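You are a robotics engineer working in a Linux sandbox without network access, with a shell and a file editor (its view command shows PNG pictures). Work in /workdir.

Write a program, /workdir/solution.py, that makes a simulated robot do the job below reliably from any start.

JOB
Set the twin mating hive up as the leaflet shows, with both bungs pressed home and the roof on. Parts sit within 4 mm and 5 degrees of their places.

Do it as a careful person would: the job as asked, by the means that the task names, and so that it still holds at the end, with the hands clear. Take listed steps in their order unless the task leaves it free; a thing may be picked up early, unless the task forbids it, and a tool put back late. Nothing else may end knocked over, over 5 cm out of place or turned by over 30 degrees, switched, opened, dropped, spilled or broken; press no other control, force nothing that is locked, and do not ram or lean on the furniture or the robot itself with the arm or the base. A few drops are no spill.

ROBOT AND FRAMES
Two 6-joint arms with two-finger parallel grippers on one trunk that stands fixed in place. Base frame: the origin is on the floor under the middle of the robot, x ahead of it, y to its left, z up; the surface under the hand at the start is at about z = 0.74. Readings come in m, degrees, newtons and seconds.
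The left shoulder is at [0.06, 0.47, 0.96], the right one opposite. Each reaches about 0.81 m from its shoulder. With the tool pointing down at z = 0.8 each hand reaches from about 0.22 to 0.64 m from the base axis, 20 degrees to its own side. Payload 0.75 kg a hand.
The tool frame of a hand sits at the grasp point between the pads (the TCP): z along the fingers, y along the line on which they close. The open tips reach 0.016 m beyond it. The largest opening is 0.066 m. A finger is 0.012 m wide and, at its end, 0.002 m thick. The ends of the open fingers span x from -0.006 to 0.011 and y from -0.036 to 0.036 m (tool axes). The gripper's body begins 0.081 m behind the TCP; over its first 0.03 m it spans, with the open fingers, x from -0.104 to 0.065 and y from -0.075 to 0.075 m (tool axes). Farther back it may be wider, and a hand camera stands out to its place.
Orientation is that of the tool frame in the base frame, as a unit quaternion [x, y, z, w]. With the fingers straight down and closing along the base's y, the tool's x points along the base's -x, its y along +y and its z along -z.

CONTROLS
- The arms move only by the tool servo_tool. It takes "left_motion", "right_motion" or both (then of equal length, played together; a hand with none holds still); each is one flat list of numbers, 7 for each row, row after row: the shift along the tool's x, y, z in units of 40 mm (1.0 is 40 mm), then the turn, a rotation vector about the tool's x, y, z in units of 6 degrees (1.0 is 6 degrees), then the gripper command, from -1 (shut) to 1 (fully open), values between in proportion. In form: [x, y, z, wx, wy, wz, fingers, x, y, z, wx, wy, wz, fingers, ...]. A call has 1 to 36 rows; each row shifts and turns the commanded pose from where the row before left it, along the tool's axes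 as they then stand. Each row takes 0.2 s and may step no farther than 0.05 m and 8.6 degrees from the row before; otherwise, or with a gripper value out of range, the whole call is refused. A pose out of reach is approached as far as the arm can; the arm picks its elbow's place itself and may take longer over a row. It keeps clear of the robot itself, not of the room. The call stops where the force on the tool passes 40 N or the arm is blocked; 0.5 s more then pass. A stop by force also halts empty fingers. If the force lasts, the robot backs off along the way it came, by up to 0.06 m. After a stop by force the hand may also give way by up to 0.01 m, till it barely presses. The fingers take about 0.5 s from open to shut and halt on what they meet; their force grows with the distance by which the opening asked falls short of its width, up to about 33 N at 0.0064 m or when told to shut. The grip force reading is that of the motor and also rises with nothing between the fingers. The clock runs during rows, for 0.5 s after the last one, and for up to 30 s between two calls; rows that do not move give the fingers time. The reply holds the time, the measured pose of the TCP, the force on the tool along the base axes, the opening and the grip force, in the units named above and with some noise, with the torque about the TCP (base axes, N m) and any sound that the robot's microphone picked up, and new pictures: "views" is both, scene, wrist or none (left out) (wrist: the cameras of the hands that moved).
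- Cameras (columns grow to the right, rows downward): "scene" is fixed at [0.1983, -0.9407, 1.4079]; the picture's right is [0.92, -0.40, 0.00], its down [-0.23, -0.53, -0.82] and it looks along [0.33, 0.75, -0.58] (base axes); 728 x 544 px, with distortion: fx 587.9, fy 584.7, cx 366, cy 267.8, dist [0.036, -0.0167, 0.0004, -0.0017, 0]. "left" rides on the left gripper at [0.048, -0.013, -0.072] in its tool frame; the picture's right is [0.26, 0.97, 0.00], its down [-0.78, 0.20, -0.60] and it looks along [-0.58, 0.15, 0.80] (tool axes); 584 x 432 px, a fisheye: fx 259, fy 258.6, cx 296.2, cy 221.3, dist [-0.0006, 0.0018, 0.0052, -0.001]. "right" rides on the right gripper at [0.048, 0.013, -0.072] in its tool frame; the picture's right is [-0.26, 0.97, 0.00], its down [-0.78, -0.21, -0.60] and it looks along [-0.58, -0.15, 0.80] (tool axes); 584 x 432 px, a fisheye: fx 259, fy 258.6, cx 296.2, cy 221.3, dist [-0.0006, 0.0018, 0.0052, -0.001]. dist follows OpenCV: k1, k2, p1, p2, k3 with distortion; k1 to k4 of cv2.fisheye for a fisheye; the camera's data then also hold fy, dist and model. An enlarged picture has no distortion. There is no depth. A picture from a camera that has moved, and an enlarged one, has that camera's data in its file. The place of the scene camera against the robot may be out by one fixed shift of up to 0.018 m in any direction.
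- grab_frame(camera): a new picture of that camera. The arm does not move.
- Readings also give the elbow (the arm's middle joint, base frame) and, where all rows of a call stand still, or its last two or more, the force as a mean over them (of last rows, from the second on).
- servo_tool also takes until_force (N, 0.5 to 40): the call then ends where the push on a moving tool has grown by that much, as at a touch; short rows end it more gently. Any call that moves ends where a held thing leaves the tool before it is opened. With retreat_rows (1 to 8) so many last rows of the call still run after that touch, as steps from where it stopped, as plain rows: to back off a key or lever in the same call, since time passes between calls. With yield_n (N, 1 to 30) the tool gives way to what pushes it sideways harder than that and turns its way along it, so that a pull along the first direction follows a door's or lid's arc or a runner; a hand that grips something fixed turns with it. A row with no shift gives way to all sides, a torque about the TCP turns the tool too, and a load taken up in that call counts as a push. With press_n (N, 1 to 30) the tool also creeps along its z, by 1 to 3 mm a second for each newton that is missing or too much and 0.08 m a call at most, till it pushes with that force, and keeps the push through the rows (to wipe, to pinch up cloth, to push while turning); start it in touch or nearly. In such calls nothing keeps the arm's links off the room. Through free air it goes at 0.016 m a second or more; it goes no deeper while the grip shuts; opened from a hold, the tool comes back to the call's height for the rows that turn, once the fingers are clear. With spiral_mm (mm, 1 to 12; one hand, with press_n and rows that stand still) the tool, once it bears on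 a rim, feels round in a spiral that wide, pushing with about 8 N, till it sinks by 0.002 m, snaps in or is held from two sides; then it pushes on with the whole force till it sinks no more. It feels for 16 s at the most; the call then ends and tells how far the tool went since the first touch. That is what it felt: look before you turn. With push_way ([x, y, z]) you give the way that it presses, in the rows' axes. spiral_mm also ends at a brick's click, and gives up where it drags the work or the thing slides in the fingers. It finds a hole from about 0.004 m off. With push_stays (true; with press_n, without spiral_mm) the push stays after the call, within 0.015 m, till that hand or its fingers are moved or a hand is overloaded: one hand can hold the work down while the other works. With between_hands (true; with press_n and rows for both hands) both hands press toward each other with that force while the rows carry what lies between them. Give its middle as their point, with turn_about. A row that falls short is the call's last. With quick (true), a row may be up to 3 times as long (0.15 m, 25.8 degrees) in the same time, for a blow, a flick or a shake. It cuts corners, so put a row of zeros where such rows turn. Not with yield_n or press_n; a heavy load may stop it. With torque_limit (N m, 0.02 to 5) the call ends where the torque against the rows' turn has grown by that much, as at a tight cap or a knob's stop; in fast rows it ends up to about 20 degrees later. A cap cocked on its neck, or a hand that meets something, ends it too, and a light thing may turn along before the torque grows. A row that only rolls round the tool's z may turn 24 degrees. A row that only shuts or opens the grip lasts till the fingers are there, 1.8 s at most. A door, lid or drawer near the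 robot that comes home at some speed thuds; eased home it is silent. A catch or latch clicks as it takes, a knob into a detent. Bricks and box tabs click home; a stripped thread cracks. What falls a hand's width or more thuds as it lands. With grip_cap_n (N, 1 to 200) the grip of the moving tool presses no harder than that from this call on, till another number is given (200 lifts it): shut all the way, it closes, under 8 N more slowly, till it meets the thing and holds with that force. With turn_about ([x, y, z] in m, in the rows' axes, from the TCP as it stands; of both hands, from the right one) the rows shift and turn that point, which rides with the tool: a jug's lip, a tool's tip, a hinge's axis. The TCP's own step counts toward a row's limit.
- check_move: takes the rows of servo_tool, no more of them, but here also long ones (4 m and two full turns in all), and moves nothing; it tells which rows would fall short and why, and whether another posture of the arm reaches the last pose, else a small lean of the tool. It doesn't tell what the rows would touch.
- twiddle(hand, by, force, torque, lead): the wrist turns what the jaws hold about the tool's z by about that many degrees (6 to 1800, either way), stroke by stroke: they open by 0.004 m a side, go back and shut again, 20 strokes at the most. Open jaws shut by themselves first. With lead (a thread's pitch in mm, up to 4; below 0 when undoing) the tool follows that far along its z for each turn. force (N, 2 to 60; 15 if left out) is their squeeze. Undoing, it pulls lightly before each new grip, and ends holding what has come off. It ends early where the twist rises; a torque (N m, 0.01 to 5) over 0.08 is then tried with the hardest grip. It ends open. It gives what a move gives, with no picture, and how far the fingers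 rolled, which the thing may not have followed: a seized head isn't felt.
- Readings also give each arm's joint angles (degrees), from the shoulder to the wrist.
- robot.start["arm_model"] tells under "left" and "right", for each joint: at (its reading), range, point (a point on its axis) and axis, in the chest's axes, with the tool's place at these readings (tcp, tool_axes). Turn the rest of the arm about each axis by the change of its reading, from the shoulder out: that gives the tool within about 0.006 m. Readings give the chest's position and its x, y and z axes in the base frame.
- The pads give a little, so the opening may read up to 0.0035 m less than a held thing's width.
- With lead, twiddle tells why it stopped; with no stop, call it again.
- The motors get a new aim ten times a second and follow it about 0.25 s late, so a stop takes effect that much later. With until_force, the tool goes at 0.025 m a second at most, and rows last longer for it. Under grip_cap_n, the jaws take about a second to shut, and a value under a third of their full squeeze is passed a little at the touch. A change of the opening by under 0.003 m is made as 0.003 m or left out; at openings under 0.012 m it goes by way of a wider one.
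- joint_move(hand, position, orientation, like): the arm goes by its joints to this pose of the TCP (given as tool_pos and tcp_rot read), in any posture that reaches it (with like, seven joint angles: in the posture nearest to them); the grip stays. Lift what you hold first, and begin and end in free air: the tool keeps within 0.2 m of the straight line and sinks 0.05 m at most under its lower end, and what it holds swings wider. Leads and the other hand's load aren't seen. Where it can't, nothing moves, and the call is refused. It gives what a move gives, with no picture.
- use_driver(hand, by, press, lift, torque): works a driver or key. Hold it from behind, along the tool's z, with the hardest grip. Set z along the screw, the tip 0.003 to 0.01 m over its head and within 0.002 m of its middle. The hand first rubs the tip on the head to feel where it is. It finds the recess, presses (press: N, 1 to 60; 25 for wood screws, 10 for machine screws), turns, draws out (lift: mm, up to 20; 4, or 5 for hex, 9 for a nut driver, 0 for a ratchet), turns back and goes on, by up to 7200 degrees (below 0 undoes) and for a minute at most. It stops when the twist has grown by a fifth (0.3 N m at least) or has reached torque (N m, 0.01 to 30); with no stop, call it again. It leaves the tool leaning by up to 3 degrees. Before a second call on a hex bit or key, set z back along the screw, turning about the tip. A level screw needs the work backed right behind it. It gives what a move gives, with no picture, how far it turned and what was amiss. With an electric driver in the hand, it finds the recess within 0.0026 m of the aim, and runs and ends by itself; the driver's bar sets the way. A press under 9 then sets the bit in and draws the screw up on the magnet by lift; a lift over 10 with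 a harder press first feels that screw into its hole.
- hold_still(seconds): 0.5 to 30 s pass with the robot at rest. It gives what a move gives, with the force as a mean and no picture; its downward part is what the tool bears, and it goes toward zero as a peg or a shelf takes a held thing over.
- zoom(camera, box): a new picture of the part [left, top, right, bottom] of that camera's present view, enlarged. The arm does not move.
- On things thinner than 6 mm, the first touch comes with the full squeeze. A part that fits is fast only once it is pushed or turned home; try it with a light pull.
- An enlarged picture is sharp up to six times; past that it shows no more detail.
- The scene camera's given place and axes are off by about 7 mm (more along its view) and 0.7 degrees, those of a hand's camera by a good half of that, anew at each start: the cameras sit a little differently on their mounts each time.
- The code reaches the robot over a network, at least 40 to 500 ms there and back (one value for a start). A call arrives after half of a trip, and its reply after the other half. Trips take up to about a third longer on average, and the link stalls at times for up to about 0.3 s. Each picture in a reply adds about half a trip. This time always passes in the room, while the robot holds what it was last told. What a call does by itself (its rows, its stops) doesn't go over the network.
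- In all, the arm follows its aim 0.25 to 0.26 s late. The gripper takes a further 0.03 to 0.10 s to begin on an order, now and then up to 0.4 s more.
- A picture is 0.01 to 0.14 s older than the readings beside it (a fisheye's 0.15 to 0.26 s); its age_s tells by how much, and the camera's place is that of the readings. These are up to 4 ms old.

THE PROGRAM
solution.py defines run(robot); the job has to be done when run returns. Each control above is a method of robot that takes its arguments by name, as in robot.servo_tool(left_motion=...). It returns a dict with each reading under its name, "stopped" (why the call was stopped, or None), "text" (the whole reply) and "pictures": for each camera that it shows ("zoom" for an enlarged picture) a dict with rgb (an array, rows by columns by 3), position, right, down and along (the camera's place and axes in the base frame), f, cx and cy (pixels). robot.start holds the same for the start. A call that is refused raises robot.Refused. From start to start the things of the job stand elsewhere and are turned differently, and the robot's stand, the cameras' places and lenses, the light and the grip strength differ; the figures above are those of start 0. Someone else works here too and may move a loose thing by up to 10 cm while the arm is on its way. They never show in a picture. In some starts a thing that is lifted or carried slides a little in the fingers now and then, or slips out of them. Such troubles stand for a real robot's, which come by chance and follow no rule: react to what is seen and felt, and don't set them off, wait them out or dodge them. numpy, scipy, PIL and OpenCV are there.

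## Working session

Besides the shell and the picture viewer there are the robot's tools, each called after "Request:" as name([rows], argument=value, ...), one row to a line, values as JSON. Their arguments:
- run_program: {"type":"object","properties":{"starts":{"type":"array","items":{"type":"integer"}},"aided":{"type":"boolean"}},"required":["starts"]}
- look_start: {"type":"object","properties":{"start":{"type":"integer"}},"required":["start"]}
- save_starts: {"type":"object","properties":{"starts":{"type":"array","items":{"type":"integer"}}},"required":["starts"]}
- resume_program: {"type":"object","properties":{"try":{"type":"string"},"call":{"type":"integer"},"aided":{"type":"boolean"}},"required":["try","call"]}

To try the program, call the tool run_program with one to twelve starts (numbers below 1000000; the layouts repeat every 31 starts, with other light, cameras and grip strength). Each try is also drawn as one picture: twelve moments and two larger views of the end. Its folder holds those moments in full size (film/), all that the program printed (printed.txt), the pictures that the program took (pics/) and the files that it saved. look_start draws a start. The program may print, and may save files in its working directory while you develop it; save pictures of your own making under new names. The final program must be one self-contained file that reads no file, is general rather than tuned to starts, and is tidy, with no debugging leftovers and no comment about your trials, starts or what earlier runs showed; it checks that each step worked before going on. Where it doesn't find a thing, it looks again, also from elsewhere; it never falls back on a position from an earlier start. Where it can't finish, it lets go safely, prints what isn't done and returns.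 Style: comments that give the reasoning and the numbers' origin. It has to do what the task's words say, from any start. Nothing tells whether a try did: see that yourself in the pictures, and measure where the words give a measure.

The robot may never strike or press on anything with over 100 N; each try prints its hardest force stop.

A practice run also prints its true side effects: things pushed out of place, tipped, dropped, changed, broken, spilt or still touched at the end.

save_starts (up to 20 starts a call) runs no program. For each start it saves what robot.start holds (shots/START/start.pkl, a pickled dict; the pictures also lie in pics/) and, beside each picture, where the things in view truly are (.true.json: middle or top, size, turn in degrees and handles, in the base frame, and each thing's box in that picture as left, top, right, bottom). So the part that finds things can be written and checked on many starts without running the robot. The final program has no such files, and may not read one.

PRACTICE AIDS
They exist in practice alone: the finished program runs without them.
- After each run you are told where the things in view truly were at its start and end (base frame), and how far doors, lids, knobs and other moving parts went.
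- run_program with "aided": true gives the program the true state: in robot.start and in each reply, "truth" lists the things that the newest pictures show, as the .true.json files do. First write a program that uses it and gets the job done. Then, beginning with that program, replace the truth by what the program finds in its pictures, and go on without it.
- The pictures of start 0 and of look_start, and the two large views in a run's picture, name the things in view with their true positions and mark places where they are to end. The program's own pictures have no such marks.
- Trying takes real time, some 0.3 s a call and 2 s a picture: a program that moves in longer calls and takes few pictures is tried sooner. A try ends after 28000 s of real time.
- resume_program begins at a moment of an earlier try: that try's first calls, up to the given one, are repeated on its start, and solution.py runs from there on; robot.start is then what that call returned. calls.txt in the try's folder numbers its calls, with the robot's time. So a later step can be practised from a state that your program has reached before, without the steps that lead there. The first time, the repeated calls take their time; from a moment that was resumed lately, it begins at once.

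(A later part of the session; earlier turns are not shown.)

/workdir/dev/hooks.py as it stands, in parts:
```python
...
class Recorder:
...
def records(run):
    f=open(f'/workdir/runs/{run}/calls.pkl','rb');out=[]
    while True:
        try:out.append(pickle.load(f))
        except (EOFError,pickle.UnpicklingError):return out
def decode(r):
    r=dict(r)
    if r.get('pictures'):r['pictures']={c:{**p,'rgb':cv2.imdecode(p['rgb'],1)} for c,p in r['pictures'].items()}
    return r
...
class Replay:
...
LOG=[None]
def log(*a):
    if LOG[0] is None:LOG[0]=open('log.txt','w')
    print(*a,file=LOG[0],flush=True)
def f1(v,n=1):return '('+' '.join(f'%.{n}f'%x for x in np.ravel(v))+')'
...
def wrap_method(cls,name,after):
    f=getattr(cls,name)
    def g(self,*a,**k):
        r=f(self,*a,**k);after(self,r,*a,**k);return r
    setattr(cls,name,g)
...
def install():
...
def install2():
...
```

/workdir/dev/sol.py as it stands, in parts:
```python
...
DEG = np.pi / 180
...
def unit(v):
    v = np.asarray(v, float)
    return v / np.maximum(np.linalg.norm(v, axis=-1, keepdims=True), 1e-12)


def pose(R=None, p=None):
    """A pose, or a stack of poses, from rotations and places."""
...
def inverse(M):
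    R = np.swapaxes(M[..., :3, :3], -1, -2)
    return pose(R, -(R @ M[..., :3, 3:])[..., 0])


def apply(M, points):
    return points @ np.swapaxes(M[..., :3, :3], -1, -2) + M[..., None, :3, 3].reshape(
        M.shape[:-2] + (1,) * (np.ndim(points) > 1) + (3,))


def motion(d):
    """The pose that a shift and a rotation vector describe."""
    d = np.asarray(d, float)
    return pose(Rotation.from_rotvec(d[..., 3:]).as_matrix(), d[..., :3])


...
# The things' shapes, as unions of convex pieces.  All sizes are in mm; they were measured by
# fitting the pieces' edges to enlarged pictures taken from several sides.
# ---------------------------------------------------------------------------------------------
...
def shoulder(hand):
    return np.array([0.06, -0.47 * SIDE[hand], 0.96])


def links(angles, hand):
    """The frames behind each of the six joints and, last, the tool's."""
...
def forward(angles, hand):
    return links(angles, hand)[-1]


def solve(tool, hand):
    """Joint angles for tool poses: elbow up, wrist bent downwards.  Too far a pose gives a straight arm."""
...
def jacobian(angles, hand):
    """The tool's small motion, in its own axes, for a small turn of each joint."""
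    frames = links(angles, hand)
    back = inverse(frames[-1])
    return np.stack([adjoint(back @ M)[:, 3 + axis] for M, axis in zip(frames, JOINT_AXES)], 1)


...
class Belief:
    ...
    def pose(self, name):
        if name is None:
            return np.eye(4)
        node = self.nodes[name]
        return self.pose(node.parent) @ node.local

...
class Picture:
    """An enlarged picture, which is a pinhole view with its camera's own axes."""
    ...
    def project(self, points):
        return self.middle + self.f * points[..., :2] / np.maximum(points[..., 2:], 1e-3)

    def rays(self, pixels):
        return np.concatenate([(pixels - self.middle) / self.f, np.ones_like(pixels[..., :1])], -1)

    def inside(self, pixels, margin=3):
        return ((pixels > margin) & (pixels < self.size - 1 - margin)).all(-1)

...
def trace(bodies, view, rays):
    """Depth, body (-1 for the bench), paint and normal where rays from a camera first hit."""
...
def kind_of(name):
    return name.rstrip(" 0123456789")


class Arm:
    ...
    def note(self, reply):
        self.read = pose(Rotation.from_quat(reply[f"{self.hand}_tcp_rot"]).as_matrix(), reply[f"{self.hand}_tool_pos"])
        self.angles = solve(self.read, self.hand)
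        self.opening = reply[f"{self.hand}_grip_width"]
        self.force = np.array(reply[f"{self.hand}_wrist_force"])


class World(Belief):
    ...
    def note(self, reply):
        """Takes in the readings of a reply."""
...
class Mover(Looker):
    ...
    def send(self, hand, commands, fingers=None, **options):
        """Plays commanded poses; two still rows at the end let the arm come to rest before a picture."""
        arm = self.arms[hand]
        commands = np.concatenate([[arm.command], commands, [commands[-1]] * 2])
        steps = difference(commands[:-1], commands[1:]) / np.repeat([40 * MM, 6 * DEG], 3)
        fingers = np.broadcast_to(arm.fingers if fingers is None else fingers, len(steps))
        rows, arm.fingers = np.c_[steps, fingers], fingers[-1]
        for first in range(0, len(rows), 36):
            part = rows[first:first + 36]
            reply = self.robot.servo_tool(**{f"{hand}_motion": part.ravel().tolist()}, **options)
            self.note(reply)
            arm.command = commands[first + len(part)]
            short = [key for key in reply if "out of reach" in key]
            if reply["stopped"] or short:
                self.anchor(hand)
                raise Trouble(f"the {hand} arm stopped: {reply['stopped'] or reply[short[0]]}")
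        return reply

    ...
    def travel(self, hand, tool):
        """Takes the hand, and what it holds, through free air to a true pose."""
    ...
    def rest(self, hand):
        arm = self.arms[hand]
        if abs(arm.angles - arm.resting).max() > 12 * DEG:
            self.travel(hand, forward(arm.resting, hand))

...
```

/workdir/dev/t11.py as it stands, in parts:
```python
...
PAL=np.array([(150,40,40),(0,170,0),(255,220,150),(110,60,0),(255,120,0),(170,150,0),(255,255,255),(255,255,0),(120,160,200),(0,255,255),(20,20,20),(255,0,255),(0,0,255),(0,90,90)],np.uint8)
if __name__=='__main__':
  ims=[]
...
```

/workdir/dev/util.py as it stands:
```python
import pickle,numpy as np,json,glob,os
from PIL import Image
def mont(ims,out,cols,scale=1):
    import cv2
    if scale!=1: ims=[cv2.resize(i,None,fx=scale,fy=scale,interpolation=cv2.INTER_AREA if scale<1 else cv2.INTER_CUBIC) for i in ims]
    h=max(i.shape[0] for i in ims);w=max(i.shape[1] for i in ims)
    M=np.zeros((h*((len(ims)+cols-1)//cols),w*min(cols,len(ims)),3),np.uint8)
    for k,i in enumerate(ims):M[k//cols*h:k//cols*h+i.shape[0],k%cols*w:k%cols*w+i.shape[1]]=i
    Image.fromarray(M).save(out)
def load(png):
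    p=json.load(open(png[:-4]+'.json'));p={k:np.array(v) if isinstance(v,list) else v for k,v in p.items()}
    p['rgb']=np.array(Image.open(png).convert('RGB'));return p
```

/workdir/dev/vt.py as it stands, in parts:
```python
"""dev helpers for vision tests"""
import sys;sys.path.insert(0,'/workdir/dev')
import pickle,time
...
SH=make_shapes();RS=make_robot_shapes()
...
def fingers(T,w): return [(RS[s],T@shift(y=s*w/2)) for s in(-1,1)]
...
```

```bash
cd /workdir; sed -n '/^missing/,$p' runs/014_start10/log.txt | grep -v "^   track" | cut -c1-150 | head -120
```

```text
missing ['bung 2'] 146.77310800552368
CHECKPOINT 34 divider
REACH left divider pinch(18 0 96) tilt30 err(-5 -2 0) yaw0 tilt0/0
  travel #36 left miss(0.6 2.1 -4.3) 1.0 q(-7 36 75 -4 100 -12) F(-6 -0 -0) w32.0
    glide #38 miss(-0.6 -0.2 -1.2) 0.4 F(7 -1 -2)
    glide #40 miss(0.5 0.6 1.4) 0.5 F(6 -0 -0)
 GRIP #41 divider q(-8 34 86 -4 90 -11) F(3 -0 -0) w5.0
    glide #42 miss(-2.8 -0.0 -1.6) 0.4 F(2 -0 -2)
  travel #45 left miss(-3.3 1.0 -0.7) 0.5 q(-47 46 39 21 75 127) F(0 -1 2) w5.0
  watch #48 divider off(0.2 -2.5 121.2)(-0.4 0.0 0.0) sd(0.3 0.3 0.3)(0.1 0.1 0.1)
    glide #49 miss(0.5 0.5 -6.5) 0.4 F(8 -8 0)
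    glide #50 miss(-0.9 1.2 -3.3) 0.3 F(1 -3 -3)
    glide #51 miss(1.0 0.1 1.1) 0.3 F(1 -0 -3)
    glide #52 miss(-0.6 0.2 0.8) 0.5 F(-4 6 -3)
    glide #53 miss(-0.2 1.3 1.3) 0.2 F(4 -4 -1)
    glide #54 miss(0.4 -2.8 0.9) 0.6 F(-2 2 -1)
  watch #56 divider off(2.5 0.8 112.6)(0.2 -0.4 -0.3) sd(0.2 0.3 0.2)(0.1 0.1 0.1)
    glide #57 miss(-0.6 0.5 -2.6) 0.3 F(5 -7 0)
    glide #58 miss(-1.0 1.2 -2.7) 0.3 F(-3 4 -2)
    glide #59 miss(1.2 0.1 7.0) 0.3 F(2 -2 -1)
    glide #60 miss(2.7 -3.5 4.6) 0.9 F(0 -0 2)
    glide #61 miss(-0.3 0.1 -2.6) 0.3 F(4 -5 -1)
    glide #62 miss(-0.9 0.9 -2.5) 0.4 F(6 -7 0)
  watch #64 divider off(-0.7 -1.0 107.8)(-0.4 -0.1 0.0) sd(0.2 0.2 0.2)(0.1 0.1 0.1)
    glide #65 miss(-0.4 0.4 -0.3) 0.2 F(4 -6 -1)
    glide #66 miss(0.6 -0.1 0.6) 0.4 F(-3 4 -1)
    glide #67 miss(-0.2 1.5 -2.4) 0.3 F(4 -4 2)
    glide #68 miss(-0.5 -0.8 4.0) 0.3 F(7 -8 1)
    glide #69 miss(0.5 0.5 0.7) 0.3 F(-7 6 -2)
    glide #70 miss(-0.0 -1.0 -0.0) 0.3 F(1 -1 1)
  watch #72 divider off(1.1 -0.2 110.3)(-0.1 -0.3 0.1) sd(0.2 0.2 0.2)(0.1 0.1 0.1)
    glide #73 miss(-0.3 -0.8 -0.2) 0.3 F(6 -6 -1)
    glide #74 miss(-0.6 0.4 -0.7) 0.4 F(6 -7 1)
    glide #75 miss(-0.6 0.6 -0.1) 0.6 F(0 -0 1)
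    glide #76 miss(0.6 -0.3 0.3) 0.4 F(1 -1 2)
    glide #77 miss(-0.3 0.7 -1.7) 0.4 F(7 -8 0)
    glide #78 miss(0.9 -0.6 0.7) 0.6 F(4 -3 -2)
    glide #79 miss(2.8 -2.1 6.9) 0.7 F(1 -1 5)
  watch #81 divider off(-0.8 3.0 8.4)(2.3 -0.5 -2.3) sd(0.6 0.7 0.5)(0.1 0.3 0.3)
 LETGO #81 q(-47 49 55 25 57 119) F(1 -1 5) w5.0
    glide #83 miss(-0.0 0.5 -7.0) 0.5 F(4 -4 -2)
    glide #84 miss(1.9 0.6 -4.4) 0.0 F(5 -6 -1)
  watch #86 divider off(-0.3 1.4 3.8)(1.1 -0.5 -0.1) sd(0.8 0.3 0.5)(0.2 0.5 0.2)
DONE divider off(-0.3 1.4 3.8)(1.1 -0.5 -0.1) sd(0.8 0.3 0.5)(0.2 0.5 0.2) 266.40935134887695
CHECKPOINT 86 feeder 1
REACH left feeder 1 pinch(0 0 76) tilt15 err(-3 -3 -0) yaw0 tilt0/0
  travel #89 left miss(2.6 -0.4 2.9) 0.8 q(-28 21 99 -8 72 -32) F(5 -2 -1) w58.0
    glide #91 miss(-1.0 0.2 -0.1) 0.2 F(-2 1 -0)
    glide #93 miss(1.3 -1.4 2.1) 0.4 F(1 -1 1)
    glide #94 miss(-0.5 -0.1 -1.4) 0.3 F(0 0 2)
 GRIP #95 feeder 1 q(-29 24 105 -9 64 -31) F(-1 1 2) w31.0
    glide #96 miss(-1.5 1.0 -1.7) 0.7 F(-0 1 -4)
  travel #99 left miss(-1.4 -0.4 -3.1) 0.7 q(-35 44 43 8 81 139) F(-6 4 -0) w31.0
  watch #102 feeder 1 off(-1.9 -3.2 99.9)(-0.6 1.8 0.6) sd(0.4 0.6 0.5)(0.2 0.2 0.2)
    glide #103 miss(0.1 0.2 -2.4) 0.3 F(9 -6 0)
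  watch #105 feeder 1 off(-0.7 0.7 91.3)(-0.1 0.2 -0.1) sd(0.2 0.3 0.2)(0.1 0.1 0.1)
    glide #106 miss(-0.2 -0.4 -0.5) 0.5 F(8 -6 -1)
  watch #108 feeder 1 off(0.7 -0.1 93.4)(0.3 0.1 -0.4) sd(0.2 0.2 0.2)(0.1 0.1 0.1)
  watch #110 feeder 1 off(0.7 -0.1 93.6)(0.3 0.1 -0.5) sd(0.2 0.2 0.2)(0.1 0.1 0.1)
    glide #111 miss(1.9 -0.1 7.7) 0.6 F(1 -1 1)
    glide #112 miss(-0.1 -0.2 -0.7) 0.2 F(1 -0 1)
  watch #114 feeder 1 off(0.8 0.4 15.0)(0.2 0.1 0.1) sd(0.2 0.2 0.2)(0.1 0.1 0.1)
    glide #115 miss(0.1 1.5 -1.8) 0.3 F(7 -4 -1)
    glide #116 miss(-0.9 -0.1 -2.6) 0.4 F(-1 1 -1)
    glide #117 miss(-0.5 -0.2 -1.9) 0.3 F(3 -2 -3)
  watch #119 feeder 1 off(0.0 -0.7 14.3)(-0.1 0.3 -0.2) sd(0.2 0.2 0.2)(0.1 0.1 0.1)
    glide #120 miss(0.1 -0.8 1.1) 0.3 F(8 -6 -1)
    glide #121 miss(0.1 -0.7 0.3) 0.3 F(7 -6 -3)
    glide #122 miss(0.5 1.0 -0.9) 0.3 F(8 -6 -2)
    glide #123 miss(-0.1 -0.3 -0.1) 0.4 F(7 -4 -1)
  watch #125 feeder 1 off(0.4 0.7 15.0)(0.4 -0.1 -0.2) sd(0.2 0.2 0.2)(0.1 0.1 0.1)
    glide #126 miss(1.1 -1.0 9.8) 0.8 F(-1 -0 4)
  watch #128 feeder 1 off(3.5 1.3 11.4)(0.2 -1.8 0.3) sd(0.4 0.7 0.4)(0.2 0.2 0.2)
 LETGO #128 q(-35 45 58 8 63 138) F(-1 -0 4) w31.0
    glide #130 miss(-1.0 0.9 -6.5) 0.6 F(6 -4 -2)
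    glide #131 miss(-0.5 -1.6 -2.0) 0.3 F(5 -4 -1)
  watch #133 feeder 1 off(-1.4 0.4 -2.8)(-0.1 -0.5 0.1) sd(0.2 0.3 0.2)(0.1 0.1 0.1)
DONE feeder 1 off(-1.4 0.4 -2.8)(-0.1 -0.5 0.1) sd(0.2 0.3 0.2)(0.1 0.1 0.1) 388.41194438934326
CHECKPOINT 133 feeder 2
TROUBLE no way to bring the feeder 2
CHECKPOINT 133 frame 1
REACH left frame 1 pinch(0 0 87) tilt30 err(-2 -2 -0) yaw0 tilt0/0
  travel #135 left miss(0.1 0.7 4.1) 0.4 q(-28 23 95 23 37 132) F(5 -3 -1) w37.1
    glide #137 miss(-0.5 1.7 0.9) 0.1 F(-4 2 1)
    glide #139 miss(1.6 -0.4 0.6) 0.3 F(-4 1 0)
    glide #140 miss(0.7 -2.1 0.1) 0.3 F(5 -3 -2)
    glide #141 miss(-0.8 1.7 -1.5) 0.4 F(5 -4 -2)
    glide #142 miss(-0.9 0.8 0.2) 0.2 F(-1 1 0)
    glide #143 miss(-0.5 -0.2 -0.6) 0.5 F(-3 1 0)
 GRIP #144 frame 1 q(-27 32 91 24 33 131) F(-3 2 1) w20.9
    glide #145 miss(-1.5 1.9 -5.5) 0.6 F(1 -1 -3)
  travel #147 left miss(-0.0 1.7 -0.1) 0.4 q(-41 39 53 21 67 129) F(-5 5 -0) w20.9
  watch #150 frame 1 off(-2.7 -0.1 112.0)(-0.2 1.0 0.3) sd(0.2 0.4 0.3)(0.1 0.1 0.1)
    glide #151 miss(1.0 -0.9 -2.2) 0.2 F(7 -7 0)
  watch #153 frame 1 off(0.4 0.8 101.7)(0.1 0.2 0.1) sd(0.2 0.3 0.2)(0.1 0.1 0.1)
  watch #155 frame 1 off(0.2 0.9 101.7)(0.1 0.2 0.1) sd(0.1 0.3 0.2)(0.1 0.1 0.1)
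    glide #156 miss(0.4 0.7 2.9) 0.2 F(-1 1 1)
    glide #157 miss(1.2 -0.6 0.7) 0.3 F(1 -0 1)
    glide #158 miss(0.3 -0.0 -0.4) 0.2 F(4 -4 -1)
  watch #160 frame 1 off(0.8 0.7 16.3)(0.1 -0.2 0.1) sd(0.2 0.2 0.2)(0.1 0.1 0.1)
    glide #161 miss(-1.2 1.4 -2.4) 0.4 F(3 -1 -1)
    glide #162 miss(-1.2 1.3 -1.7) 0.4 F(-2 1 -1)
    glide #163 miss(1.2 -1.3 1.9) 0.3 F(-6 4 0)
    glide #164 miss(0.5 -0.1 -3.3) 0.3 F(7 -6 -2)
    glide #165 miss(-0.7 0.8 -0.2) 0.5 F(7 -5 -2)
    glide #166 miss(-0.5 0.2 1.8) 0.1 F(-5 4 -0)
  watch #168 frame 1 off(0.1 -0.1 17.6)(0.1 -0.0 0.0) sd(0.2 0.2 0.2)(0.1 0.1 0.1)
    glide #169 miss(1.7 0.1 6.4) 0.6 F(-4 4 6)
  watch #171 frame 1 off(-1.7 1.5 9.4)(0.3 0.3 -0.2) sd(0.3 0.3 0.2)(0.1 0.1 0.1)
 LETGO #171 q(-41 43 65 25 50 121) F(-4 4 6) w20.9
    glide #173 miss(-0.0 -1.1 -4.6) 0.5 F(6 -6 -2)
    glide #174 miss(2.4 -0.6 -3.6) 0.4 F(6 -6 -1)
  watch #176 frame 1 off(4.1 -2.1 1.3)(-0.5 -0.3 0.6) sd(1.9 3.8 2.4)(0.3 0.4 0.5)
DONE frame 1 off(4.1 -2.1 1.3)(-0.5 -0.3 0.6) sd(1.9 3.8 2.4)(0.3 0.4 0.5) 469.4091022014618
CHECKPOINT 176 frame 2
REACH left frame 2 pinch(-38 0 87) tilt23 err(-1 -2 -0) yaw0 tilt0/0
  travel #178 left miss(-1.7 0.0 4.0) 0.7 q(-23 17 102 13 40 143) F(6 -2 -1) w41.8
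    glide #180 miss(-1.9 -0.8 -0.9) 0.6 F(-4 2 1)
    glide #182 miss(1.0 1.1 0.7) 0.4 F(-3 1 2)
    glide #183 miss(-0.1 -1.0 -0.2) 0.5 F(1 -1 -1)
```

View /workdir/runs/014_start10/film.png

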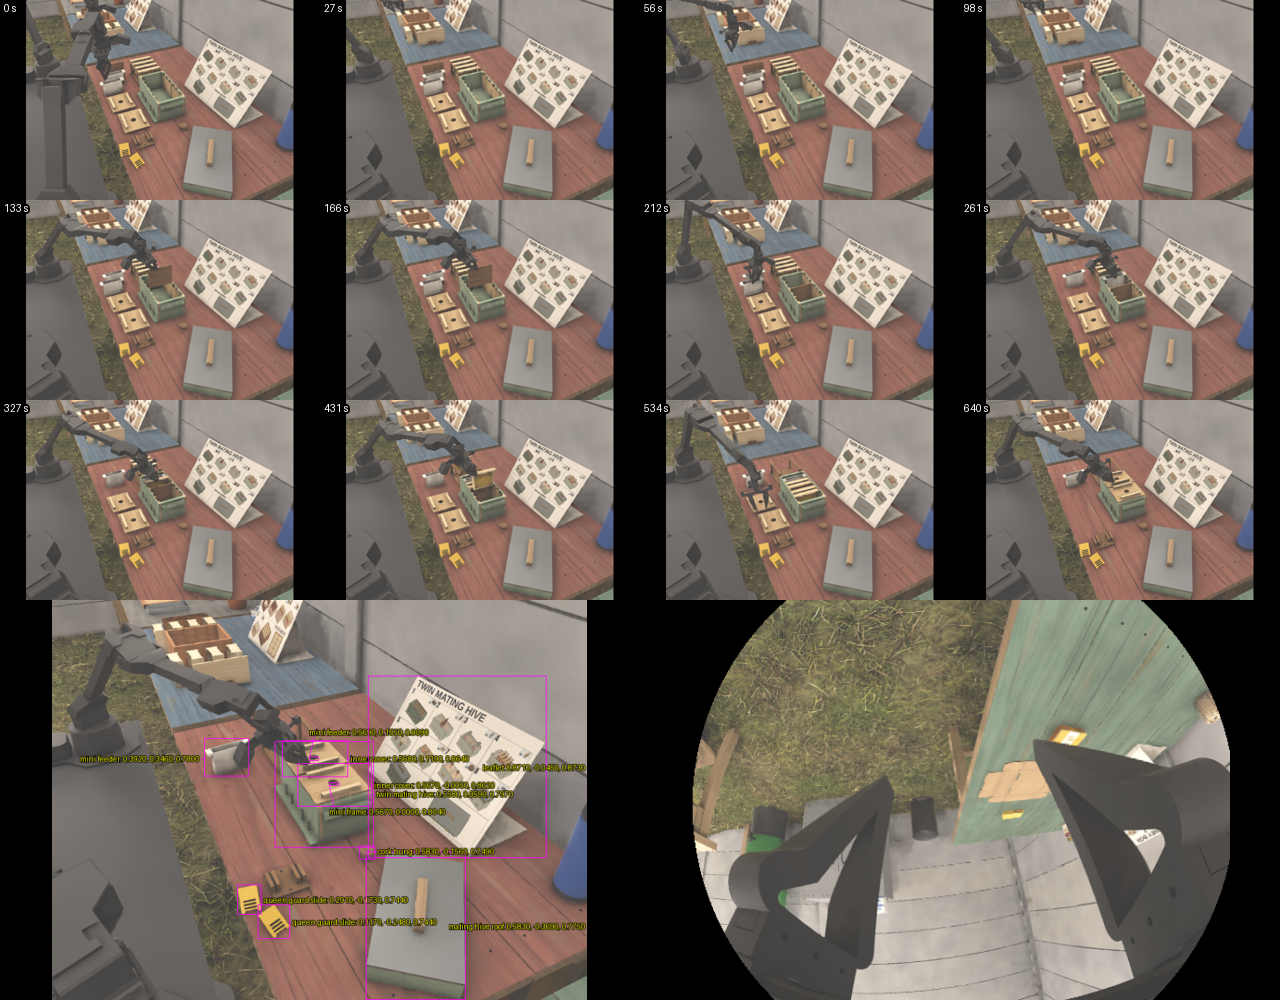

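```bash
cd /workdir && cat > dev/j4.py <<'EOF'
import sys;sys.path.insert(0,'/workdir/dev')
from vt import *
from hooks import *
def series(run,h):
    R=records(run);out=[];cmd=None
    def rd(r):return pose(Rotation.from_quat(r[h+'_tcp_rot']).as_matrix(),r[h+'_tool_pos'])
    cmd=rd(R[0][2]);q=solve(cmd,h)
    for i,(m,k,r) in enumerate(R):
        if m!='servo_tool' or h+'_motion' not in k:continue
        rows=np.reshape(k[h+'_motion'],(-1,7));c0=solve(cmd,h)
        for x in rows:cmd=cmd@motion(x[:6]*np.repeat([.04,6*DEG],3))
        q1=solve(rd(r),h);T=rd(r);J=jacobian(q1,h);W=np.r_[T[:3,:3].T@r[h+'_wrist_force'],T[:3,:3].T@r[h+'_wrist_torque']]
        out.append(dict(i=i,n=len(rows),dc=np.degrees(solve(cmd,h)-c0),dq=np.degrees(q1-q),lead=np.degrees(solve(cmd,h)-q1),tau=-J.T@W,q=np.degrees(q1)));q=q1
    return out
if __name__=='__main__':
  for o in series(sys.argv[1],sys.argv[2]):
    if int(sys.argv[3])<=o['i']<=int(sys.argv[4]):print(o['i'],o['n'],'dc',f1(o['dc'],2),'dq',f1(o['dq'],2),'lead',f1(o['lead'][:3],2),'tau',f1(o['tau'],2))
EOF
OMP_NUM_THREADS=1 python dev/j4.py 014_start10 left 45 79; sed -n 45,52p runs/014_start10/calls.txt | cut -c1-150
```

```text
45 5 dc (-2.09 0.26 2.01 -2.26 -5.05 6.41) dq (-2.08 0.79 0.69 -2.60 -3.96 6.75) lead (-0.08 -0.46 1.60) tau (0.32 0.84 0.58 -0.06 0.13 -0.00)
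49 4 dc (0.28 -1.55 2.74 0.81 -2.66 -1.24) dq (0.12 -0.10 3.71 0.64 -3.60 -0.96) lead (0.07 -1.92 0.63) tau (0.39 0.09 1.94 -0.05 2.03 0.01)
50 4 dc (-0.35 -0.24 -1.10 -0.00 1.07 -0.02) dq (-0.08 -0.13 -0.43 -0.00 0.77 -0.17) lead (-0.20 -2.03 -0.04) tau (0.87 -1.91 -0.60 0.45 0.50 0.01)
51 3 dc (-0.02 -0.15 -0.24 0.00 -0.01 -0.01) dq (-0.01 -0.18 -0.30 0.16 -0.06 -0.19) lead (-0.21 -2.00 0.02) tau (-0.11 -1.69 -0.78 0.23 0.14 0.02)
52 3 dc (-0.09 1.51 -0.40 -0.01 0.40 0.60) dq (-0.21 0.28 -0.73 0.14 0.82 0.49) lead (-0.09 -0.77 0.35) tau (-1.32 -1.49 -1.92 -0.01 -1.32 0.02)
53 3 dc (0.45 -1.49 0.97 -0.54 -0.91 0.01) dq (0.36 -0.20 0.34 -0.58 -0.25 0.13) lead (-0.00 -2.05 0.98) tau (0.30 -0.62 0.44 0.03 0.81 -0.01)
54 3 dc (-0.30 1.51 -0.68 0.00 0.02 0.01) dq (-0.16 -0.07 0.12 -0.04 -0.70 -0.06) lead (-0.15 -0.47 0.18) tau (0.23 -0.59 -0.82 0.27 -0.62 0.05)
57 3 dc (0.34 -1.40 0.87 -0.00 -0.01 -0.01) dq (0.05 0.04 0.74 0.12 -0.12 -0.02) lead (0.15 -1.91 0.31) tau (1.29 0.05 1.52 0.24 1.75 0.01)
58 3 dc (-0.05 1.40 -0.97 -0.01 0.62 0.01) dq (-0.04 -0.07 0.15 0.13 0.07 -0.29) lead (0.13 -0.44 -0.81) tau (-0.87 -0.96 -1.32 0.00 -0.91 0.04)
59 3 dc (-0.07 -1.45 -0.18 0.01 -0.05 -0.02) dq (0.03 -0.06 -1.54 -0.01 0.95 0.39) lead (0.03 -1.82 0.55) tau (0.44 -0.64 0.06 0.16 0.40 -0.02)
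60 4 dc (-0.18 1.63 1.00 0.00 -0.81 -0.47) dq (-0.08 0.42 -0.19 0.01 -0.64 -0.49) lead (-0.06 -0.61 1.74) tau (-0.04 0.85 0.51 -0.18 0.03 -0.02)
61 3 dc (0.27 -1.55 1.06 -0.00 -0.01 -0.01) dq (0.14 -0.05 1.09 -0.27 -0.09 0.10) lead (0.06 -2.11 1.71) tau (0.91 -0.30 0.87 0.14 1.22 -0.02)
62 3 dc (0.01 -0.25 0.04 0.00 -0.01 -0.00) dq (0.01 -0.07 0.07 -0.04 0.13 0.16) lead (0.06 -2.29 1.67) tau (0.57 0.12 1.57 -0.08 1.65 -0.05)
65 3 dc (-0.35 -0.06 -0.52 0.51 -0.02 -0.02) dq (-0.19 -0.14 0.09 0.52 -0.09 -0.27) lead (-0.10 -2.20 1.06) tau (0.78 -0.57 0.79 0.22 1.18 0.02)
66 3 dc (0.01 1.46 -0.24 -0.00 0.04 0.02) dq (-0.01 -0.01 -0.01 0.13 -0.18 -0.18) lead (-0.08 -0.74 0.83) tau (-0.52 -0.55 -1.17 -0.04 -1.01 -0.00)
67 3 dc (0.33 0.21 -0.53 -0.57 0.70 0.68) dq (0.16 0.13 0.02 -0.34 0.20 0.58) lead (0.08 -0.67 0.29) tau (0.38 0.85 1.47 -0.11 1.12 0.00)
68 3 dc (-0.32 -1.34 -0.11 0.01 -0.05 -0.02) dq (-0.06 -0.18 -0.77 -0.26 0.48 0.24) lead (-0.18 -1.82 0.95) tau (0.54 0.32 1.87 -0.13 1.89 -0.02)
69 3 dc (0.33 1.71 -0.22 -0.01 0.05 -0.56) dq (0.15 0.27 0.08 0.01 -0.14 -0.30) lead (0.01 -0.38 0.64) tau (0.03 -1.18 -2.24 0.25 -1.80 -0.03)
70 3 dc (-0.30 -0.27 0.13 0.00 -0.01 -0.00) dq (-0.10 0.09 -0.17 -0.05 0.02 -0.07) lead (-0.20 -0.74 0.94) tau (0.12 0.74 0.66 -0.05 0.28 -0.03)
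73 3 dc (0.31 -1.18 0.46 -0.00 -0.02 -0.01) dq (-0.03 0.08 -0.11 0.08 0.13 -0.01) lead (0.15 -2.00 1.51) tau (0.36 -0.55 1.08 0.06 1.57 0.03)
74 3 dc (0.07 -0.05 0.08 -0.00 0.00 0.00) dq (0.10 -0.25 0.54 -0.07 -0.21 -0.11) lead (0.12 -1.81 1.05) tau (0.91 0.51 1.79 0.09 1.75 0.03)
75 3 dc (0.02 1.47 -0.61 -0.00 0.02 0.01) dq (0.00 -0.00 0.02 0.04 0.03 -0.24) lead (0.14 -0.34 0.42) tau (-0.02 0.24 0.13 -0.02 -0.04 -0.01)
76 3 dc (-0.06 0.15 -0.25 0.00 -0.00 0.56) dq (-0.02 0.02 0.02 0.10 -0.31 0.14) lead (0.10 -0.20 0.16) tau (0.26 0.80 0.61 0.01 0.15 0.01)
77 3 dc (-0.16 -1.46 0.61 0.00 -0.03 -0.01) dq (0.01 0.14 -0.04 -0.08 0.21 0.64) lead (-0.07 -1.81 0.81) tau (1.00 -0.00 1.73 0.14 2.00 0.02)
78 3 dc (-0.07 -0.16 -0.34 0.00 -0.02 -0.58) dq (-0.02 -0.24 0.09 0.11 -0.29 -0.78) lead (-0.12 -1.73 0.38) tau (0.23 -0.97 0.28 0.08 0.92 0.01)
79 32 dc (-0.05 5.73 12.96 3.79 -15.61 -7.29) dq (-0.03 3.63 12.89 3.29 -15.45 -7.27) lead (-0.15 0.37 0.46) tau (0.04 2.77 1.72 -0.16 0.25 0.06)
45 127.2 s servo_tool
46 127.6 s zoom
47 128.4 s zoom
48 129.3 s zoom
49 131.4 s servo_tool
50 133.1 s servo_tool
51 134.7 s servo_tool
52 136.2 s servo_tool
```

```bash
cd /workdir && cp solution.py dev/run_parts.py && cat > solution.py <<'EOF'
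import os;os.environ['OMP_NUM_THREADS']='1'
import sys;sys.path.insert(0,'/workdir/dev')
from sol import *
from hooks import *
def run(robot):
    robot=Recorder(robot);w=Mover(robot);h='left';a=w.arms[h]
    w.rest('right')
    w.travel(h,forward(np.radians([-35,38,42,15,75,100]),h))
    def go(tag,steps):
        q0=a.angles.copy();p0=a.read.copy();R=a.command[:3,:3]
        rows=[np.r_[R.T@np.array(s[:3],float)/40,np.array(s[3:],float)/6,1] for s in steps]
        w.note(robot.servo_tool(left_motion=np.ravel(rows).tolist()))
        log(tag,'dq',f1(np.degrees(a.angles-q0),2),'dp',f1((a.read-p0)[:3,3]*1000,1),'F',f1(a.force,0))
    Z=[0]*6;rad=unit(links(a.angles,h)[4][:3,3]-shoulder(h))
    for i in range(4):go('zero',[Z,Z])
    for i in range(14):go('in.3',[[*(-.3*rad),0,0,0],Z])
    for i in range(10):go('roll.15',[[0,0,0,0,0,.15],Z])
    for i in range(4):
        go('up10',[[0,0,25,0,0,0],Z]);go('dn10',[[0,0,-25,0,0,0],Z])
    for i in range(10):go('dn.5',[[0,0,-.5,0,0,0],Z])
EOF
```

```text
(no output)
```

Request:
run_program(starts=[10], aided=true)

```text
start 10: the program ran to its end; ended at 78 s after 48 calls; force stops 0; side effects: none; picture: runs/015_start10/film.png
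truly, at the start (base frame, m): twin mating hive middle [0.555, 0.061, 0.797], turned -91.0 degrees; divider middle [0.405, 0.402, 0.8], turned 0.0 degrees; mini frame middle [0.58, 0.407, 0.799], turned 0.0 degrees; mini frame middle [0.58, 0.359, 0.799], turned 0.0 degrees; mini frame middle [0.58, 0.311, 0.799], turned 0.0 degrees; mini frame middle [0.58, 0.263, 0.799], turned 0.0 degrees; mini feeder middle [0.359, 0.268, 0.78], turned 2.0 degrees; queen guard slide middle [0.291, -0.173, 0.744], turned 171.0 degrees; inner cover middle [0.368, 0.154, 0.752], turned 1.0 degrees; mini feeder middle [0.392, 0.346, 0.78], turned 5.0 degrees; queen guard slide middle [0.317, -0.248, 0.744], turned -162.0 degrees; inner cover middle [0.384, -0.012, 0.752], turned -2.0 degrees; mating hive roof middle [0.583, -0.369, 0.775], turned 53.0 degrees; cork bung middle [0.699, 0.157, 0.749], turned 94.0 degrees; cork bung middle [0.583, -0.156, 0.749], turned -6.0 degrees
truly, at the end (base frame, m): twin mating hive middle [0.555, 0.061, 0.797], turned -91.0 degrees; divider middle [0.405, 0.402, 0.8], turned 0.0 degrees; mini frame middle [0.58, 0.407, 0.799], turned 0.0 degrees; mini frame middle [0.58, 0.359, 0.799], turned 0.0 degrees; mini frame middle [0.58, 0.311, 0.799], turned 0.0 degrees; mini frame middle [0.58, 0.263, 0.799], turned 0.0 degrees; mini feeder middle [0.359, 0.268, 0.78], turned 2.0 degrees; queen guard slide middle [0.291, -0.173, 0.744], turned 171.0 degrees; inner cover middle [0.368, 0.154, 0.752], turned 1.0 degrees; mini feeder middle [0.392, 0.346, 0.78], turned 5.0 degrees; queen guard slide middle [0.317, -0.248, 0.744], turned -162.0 degrees; inner cover middle [0.384, -0.012, 0.752], turned -2.0 degrees; mating hive roof middle [0.583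, -0.369, 0.775], turned 53.0 degrees; cork bung middle [0.699, 0.157, 0.749], turned 94.0 degrees; cork bung middle [0.583, -0.156, 0.749], turned -6.0 degrees; leaflet middle [0.871, -0.045, 0.873], turned -85.0 degrees
```

```bash
cd /workdir && cat runs/015_start10/log.txt
```

```text
zero dq (-0.00 -0.17 0.33 0.03 -0.33 0.04) dp (0.1 -0.1 0.1) F (-6 4 -3)
zero dq (0.00 0.09 -0.18 -0.01 0.09 0.03) dp (0.2 -0.1 0.1) F (-5 4 -3)
zero dq (0.01 0.04 -0.09 -0.01 0.05 0.02) dp (0.1 0.0 0.1) F (-6 4 -2)
zero dq (0.02 0.02 -0.04 -0.07 -0.08 0.02) dp (0.3 -0.2 0.1) F (-5 3 -2)
in.3 dq (0.02 0.13 -0.26 -0.08 0.03 0.04) dp (0.5 -0.4 0.2) F (3 -2 2)
in.3 dq (0.00 -0.02 0.10 0.00 -0.07 -0.02) dp (0.0 0.0 -0.3) F (2 -2 2)
in.3 dq (-0.02 -0.03 0.41 0.07 -0.26 -0.06) dp (-0.1 0.0 -2.0) F (4 -2 2)
in.3 dq (0.01 -0.04 0.13 0.00 -0.09 -0.01) dp (0.0 0.1 -0.3) F (3 -2 3)
in.3 dq (0.01 0.18 -0.33 -0.05 0.30 0.07) dp (0.0 0.0 -0.2) F (4 -2 2)
in.3 dq (0.02 -0.20 1.01 -0.07 -0.49 0.01) dp (-0.8 0.4 -3.9) F (6 -4 3)
in.3 dq (-0.00 0.04 -0.03 0.00 -0.01 -0.00) dp (0.1 -0.1 -0.2) F (5 -5 3)
in.3 dq (0.01 -0.03 0.07 -0.00 -0.04 -0.00) dp (0.0 0.1 -0.1) F (5 -4 2)
in.3 dq (0.01 -0.03 0.07 -0.00 -0.04 -0.00) dp (0.0 0.1 -0.1) F (4 -4 2)
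in.3 dq (0.01 -0.06 0.74 0.03 -0.41 0.02) dp (-0.3 0.3 -3.6) F (7 -5 2)
in.3 dq (-0.01 -0.02 0.02 0.00 0.00 -0.01) dp (-0.1 0.0 0.1) F (6 -5 2)
in.3 dq (0.01 -0.02 0.04 -0.00 -0.02 0.00) dp (0.0 0.1 0.0) F (6 -4 2)
in.3 dq (-0.05 -0.23 0.79 0.12 -0.43 -0.19) dp (-0.7 0.2 -2.0) F (8 -6 4)
in.3 dq (0.02 0.09 0.07 -0.02 0.01 -0.11) dp (0.0 0.2 -1.5) F (8 -6 2)
roll.15 dq (0.01 -0.01 -0.02 -0.01 0.03 0.02) dp (0.0 0.1 0.2) F (8 -6 2)
roll.15 dq (0.03 -0.15 0.27 -0.06 -0.21 -0.01) dp (-0.1 0.1 0.1) F (8 -5 2)
roll.15 dq (0.01 -0.03 0.58 0.22 -0.45 0.08) dp (0.4 0.6 -2.7) F (9 -7 3)
roll.15 dq (0.00 -0.04 0.03 -0.00 0.01 0.00) dp (-0.1 0.1 0.2) F (8 -6 3)
roll.15 dq (-0.05 0.01 -0.00 -0.08 -0.03 0.37) dp (-0.3 -0.7 -0.1) F (10 -6 2)
roll.15 dq (0.01 -0.01 -0.05 -0.01 0.05 0.02) dp (0.0 0.1 0.3) F (1 -1 -1)
roll.15 dq (0.00 -0.03 -0.03 -0.05 -0.05 -0.03) dp (0.1 -0.2 0.6) F (1 -1 -1)
roll.15 dq (-0.00 0.11 -1.20 0.03 1.06 0.54) dp (-0.2 0.5 5.3) F (4 -3 1)
roll.15 dq (-0.01 -0.02 0.02 0.00 0.00 -0.01) dp (-0.1 0.0 0.1) F (3 -2 1)
roll.15 dq (0.00 0.01 -0.06 -0.00 0.05 0.01) dp (0.0 0.0 0.2) F (3 -2 2)
up10 dq (0.00 0.49 -7.00 -0.17 5.34 1.62) dp (-1.6 1.7 32.9) F (-8 6 -4)
dn10 dq (-0.01 -0.16 7.59 0.08 -5.69 -1.33) dp (1.4 -2.2 -39.9) F (10 -6 3)
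up10 dq (0.03 0.57 -8.28 -0.10 5.95 1.41) dp (-0.5 1.7 39.6) F (-7 5 -4)
dn10 dq (-0.02 -0.09 7.35 0.06 -5.52 -1.29) dp (1.6 -2.4 -39.2) F (10 -7 2)
up10 dq (-0.04 0.45 -8.14 0.05 6.05 1.21) dp (-1.5 2.1 39.9) F (-8 6 -4)
dn10 dq (-0.00 -0.73 8.56 0.02 -6.17 -1.44) dp (0.6 -1.8 -39.4) F (9 -7 2)
up10 dq (-0.06 0.17 -7.59 0.10 5.70 1.37) dp (-1.7 2.1 39.8) F (-8 6 -4)
dn10 dq (0.02 -0.16 7.67 -0.12 -5.99 -1.09) dp (2.0 -3.0 -40.1) F (9 -7 2)
dn.5 dq (0.01 -0.01 -0.02 -0.01 0.03 0.02) dp (0.0 0.1 0.2) F (8 -7 2)
dn.5 dq (-0.00 0.16 -0.16 0.08 0.11 -0.11) dp (0.3 0.1 -0.8) F (8 -6 2)
dn.5 dq (-0.02 -0.14 0.40 0.07 -0.25 -0.25) dp (-0.3 0.1 -0.8) F (10 -7 3)
dn.5 dq (0.02 -0.08 0.32 0.01 -0.23 -0.04) dp (0.0 0.2 -0.9) F (9 -7 2)
dn.5 dq (0.06 -0.01 0.23 -0.13 -0.15 0.06) dp (0.0 0.2 -1.3) F (10 -7 3)
dn.5 dq (-0.05 -0.10 0.16 0.14 -0.12 -0.13) dp (-0.1 0.0 0.3) F (10 -7 2)
dn.5 dq (0.01 -0.01 -0.02 -0.01 0.03 0.02) dp (0.0 0.1 0.2) F (8 -6 3)
dn.5 dq (0.02 -0.08 0.35 -0.11 -0.19 0.01) dp (-0.4 0.0 -1.3) F (9 -7 3)
dn.5 dq (-0.00 -0.09 0.26 0.01 -0.16 -0.05) dp (-0.2 0.1 -0.5) F (9 -7 2)
dn.5 dq (0.04 -0.07 0.22 -0.01 -0.16 0.00) dp (0.1 0.4 -0.5) F (9 -7 2)
```

```bash
cd /workdir && cat >> dev/hooks.py <<'EOF'
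VIEWF=[None]
def install3():
    def dump(s,pic):
        if VIEWF[0] is None:VIEWF[0]=open('views.pkl','wb')
        pickle.dump(dict(n=s.robot.n,cam=pic.camera,V=s.pose(pic.camera+' camera'),things={n:s.pose(n) for n in s.things},hands={h:(s.pose(h),a.opening) for h,a in s.arms.items()}),VIEWF[0]);VIEWF[0].flush()
    def shot(s,r,*a,**k):s._pic=r
    wrap_method(sol.World,'shoot',shot)
    wrap_method(sol.Looker,'look',lambda s,r,*a,**k:dump(s,s.__dict__.pop('_pic')))
    wrap_method(sol.Looker,'discover',lambda s,r,*a,**k:s.__dict__.pop('_pic',None))
def views(run):
    f=open(f'/workdir/runs/{run}/views.pkl','rb');R=records(run);out={}
    while True:
        try:v=pickle.load(f)
        except (EOFError,pickle.UnpicklingError):return out
        v['rec']=R[v['n']][2];out[v['n']]=v
EOF
sed -i 's/install();install2();main/install();install2();install3();main/' dev/run_parts.py
cat > dev/rp.py <<'EOF'
"""replay: rp.py run script"""
import sys,os;sys.path.insert(0,'/workdir/dev')
import importlib,hooks,time,cProfile,pstats
m=importlib.import_module(sys.argv[2]);os.chdir('/workdir/runs/'+sys.argv[1])
hooks.LOG[0]=open('/workdir/v/replay.txt','w');hooks.install();hooks.install2();hooks.install3();t=time.time()
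pr=cProfile.Profile();pr.enable()
try:m.main(hooks.Replay(sys.argv[1]))
except hooks.End as e:print(e)
pr.disable();print(time.time()-t)
pstats.Stats(pr).sort_stats('cumtime').print_stats('sol.py',14)
EOF
OMP_NUM_THREADS=1 python dev/rp.py 014_start10 run_parts | cut -c1-120 | grep -v "^$" | tail -18
cat > dev/ov.py <<'EOF'
"""overlay: ov.py run n [n...]  -> v/a.png"""
import sys;sys.path.insert(0,'/workdir/dev')
from vt import *
from hooks import *
def overlay(v,size=584,lines=True):
    d=decode(v['rec'])['pictures']['zoom'];pic=Picture(d,v['cam']);k=size/d['rgb'].shape[0]
    im=cv2.resize(np.clip(d['rgb']*1.2,0,255).astype(np.uint8),None,fx=k,fy=k,interpolation=cv2.INTER_AREA if k<1 else cv2.INTER_CUBIC)
    bodies=[(SH[kind_of(n)],M) for n,M in v['things'].items()]+[b for T,w in v['hands'].values() for b in fingers(T,w)]
    for sh,M in bodies if lines else []:
        P=apply(inverse(v['V'])@M,sh.points);P=P[P[:,2]>.02];u=pic.project(P);ok=pic.inside(u);P,u=P[ok],u[ok]
        if not len(P):continue
        dd=np.max([trace(bodies,v['V'],pic.rays(u+e))[0] for e in([.02,.01],[-.02,-.01],[.01,-.02],[-.01,.02])],0)
        u=np.rint((u[dd>P[:,2]-.0004]+.5)*k-.5).astype(int);im[u[:,1],u[:,0]]=(0,255,255)
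    cv2.putText(im,f"{v['n']} {v['cam']}",(4,14),0,.5,(255,255,255),1);return im
def sheet(ims,path='/workdir/v/a.png',width=1500):
    rows=[[]]
    for im in ims:
        if sum(i.shape[1] for i in rows[-1])+im.shape[1]>width:rows.append([])
        rows[-1].append(im)
    rows=[np.hstack(r) for r in rows if r];W=max(r.shape[1] for r in rows)
    cv2.imwrite(path,np.vstack([np.pad(r,((0,0),(0,W-r.shape[1]),(0,0))) for r in rows])[...,::-1])
if __name__=='__main__':
    V=views(sys.argv[1]);size=int(os.environ.get('S',480))
    sheet([overlay(V[min(V,key=lambda n:abs(n-int(a.rstrip('r'))))],size,not a.endswith('r')) for a in sys.argv[2:]])
EOF
S=490 python dev/ov.py 014_start10 71 132 167 175 133 176
```

```text
   Ordered by: cumulative time
   List reduced from 563 to 155 due to restriction <'sol.py'>
   List reduced from 155 to 14 due to restriction <14>
   ncalls  tottime  percall  cumtime  percall filename:lineno(function)
      972    0.267    0.000   49.107    0.051 /workdir/dev/sol.py:772(__init__)
        1    0.000    0.000   37.312   37.312 /workdir/dev/sol.py:1645(survey)
        5    0.004    0.001   34.811    6.962 /workdir/dev/sol.py:1170(discover)
       38    0.022    0.001   32.831    0.864 /workdir/dev/sol.py:1107(find)
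        9    0.001    0.000   29.852    3.317 /workdir/dev/sol.py:1628(bring)
      134    0.002    0.000   27.597    0.206 /workdir/dev/sol.py:1218(look)
     2457    0.586    0.000   23.662    0.010 /workdir/dev/sol.py:681(__init__)
      659    0.025    0.000   23.592    0.036 /workdir/dev/sol.py:952(match)
     1485    2.748    0.002   23.319    0.016 /workdir/dev/sol.py:743(climb)
        8    0.001    0.000   22.949    2.869 /workdir/dev/sol.py:1607(set_in)
    10454    4.628    0.000   22.155    0.002 /workdir/dev/sol.py:653(trace)
      316    0.005    0.000   21.408    0.068 /workdir/dev/sol.py:1199(track)
       49    0.000    0.000   20.095    0.410 /workdir/dev/sol.py:1602(watch)
    12485    4.247    0.000   13.140    0.001 /workdir/dev/sol.py:734(nearest)
```

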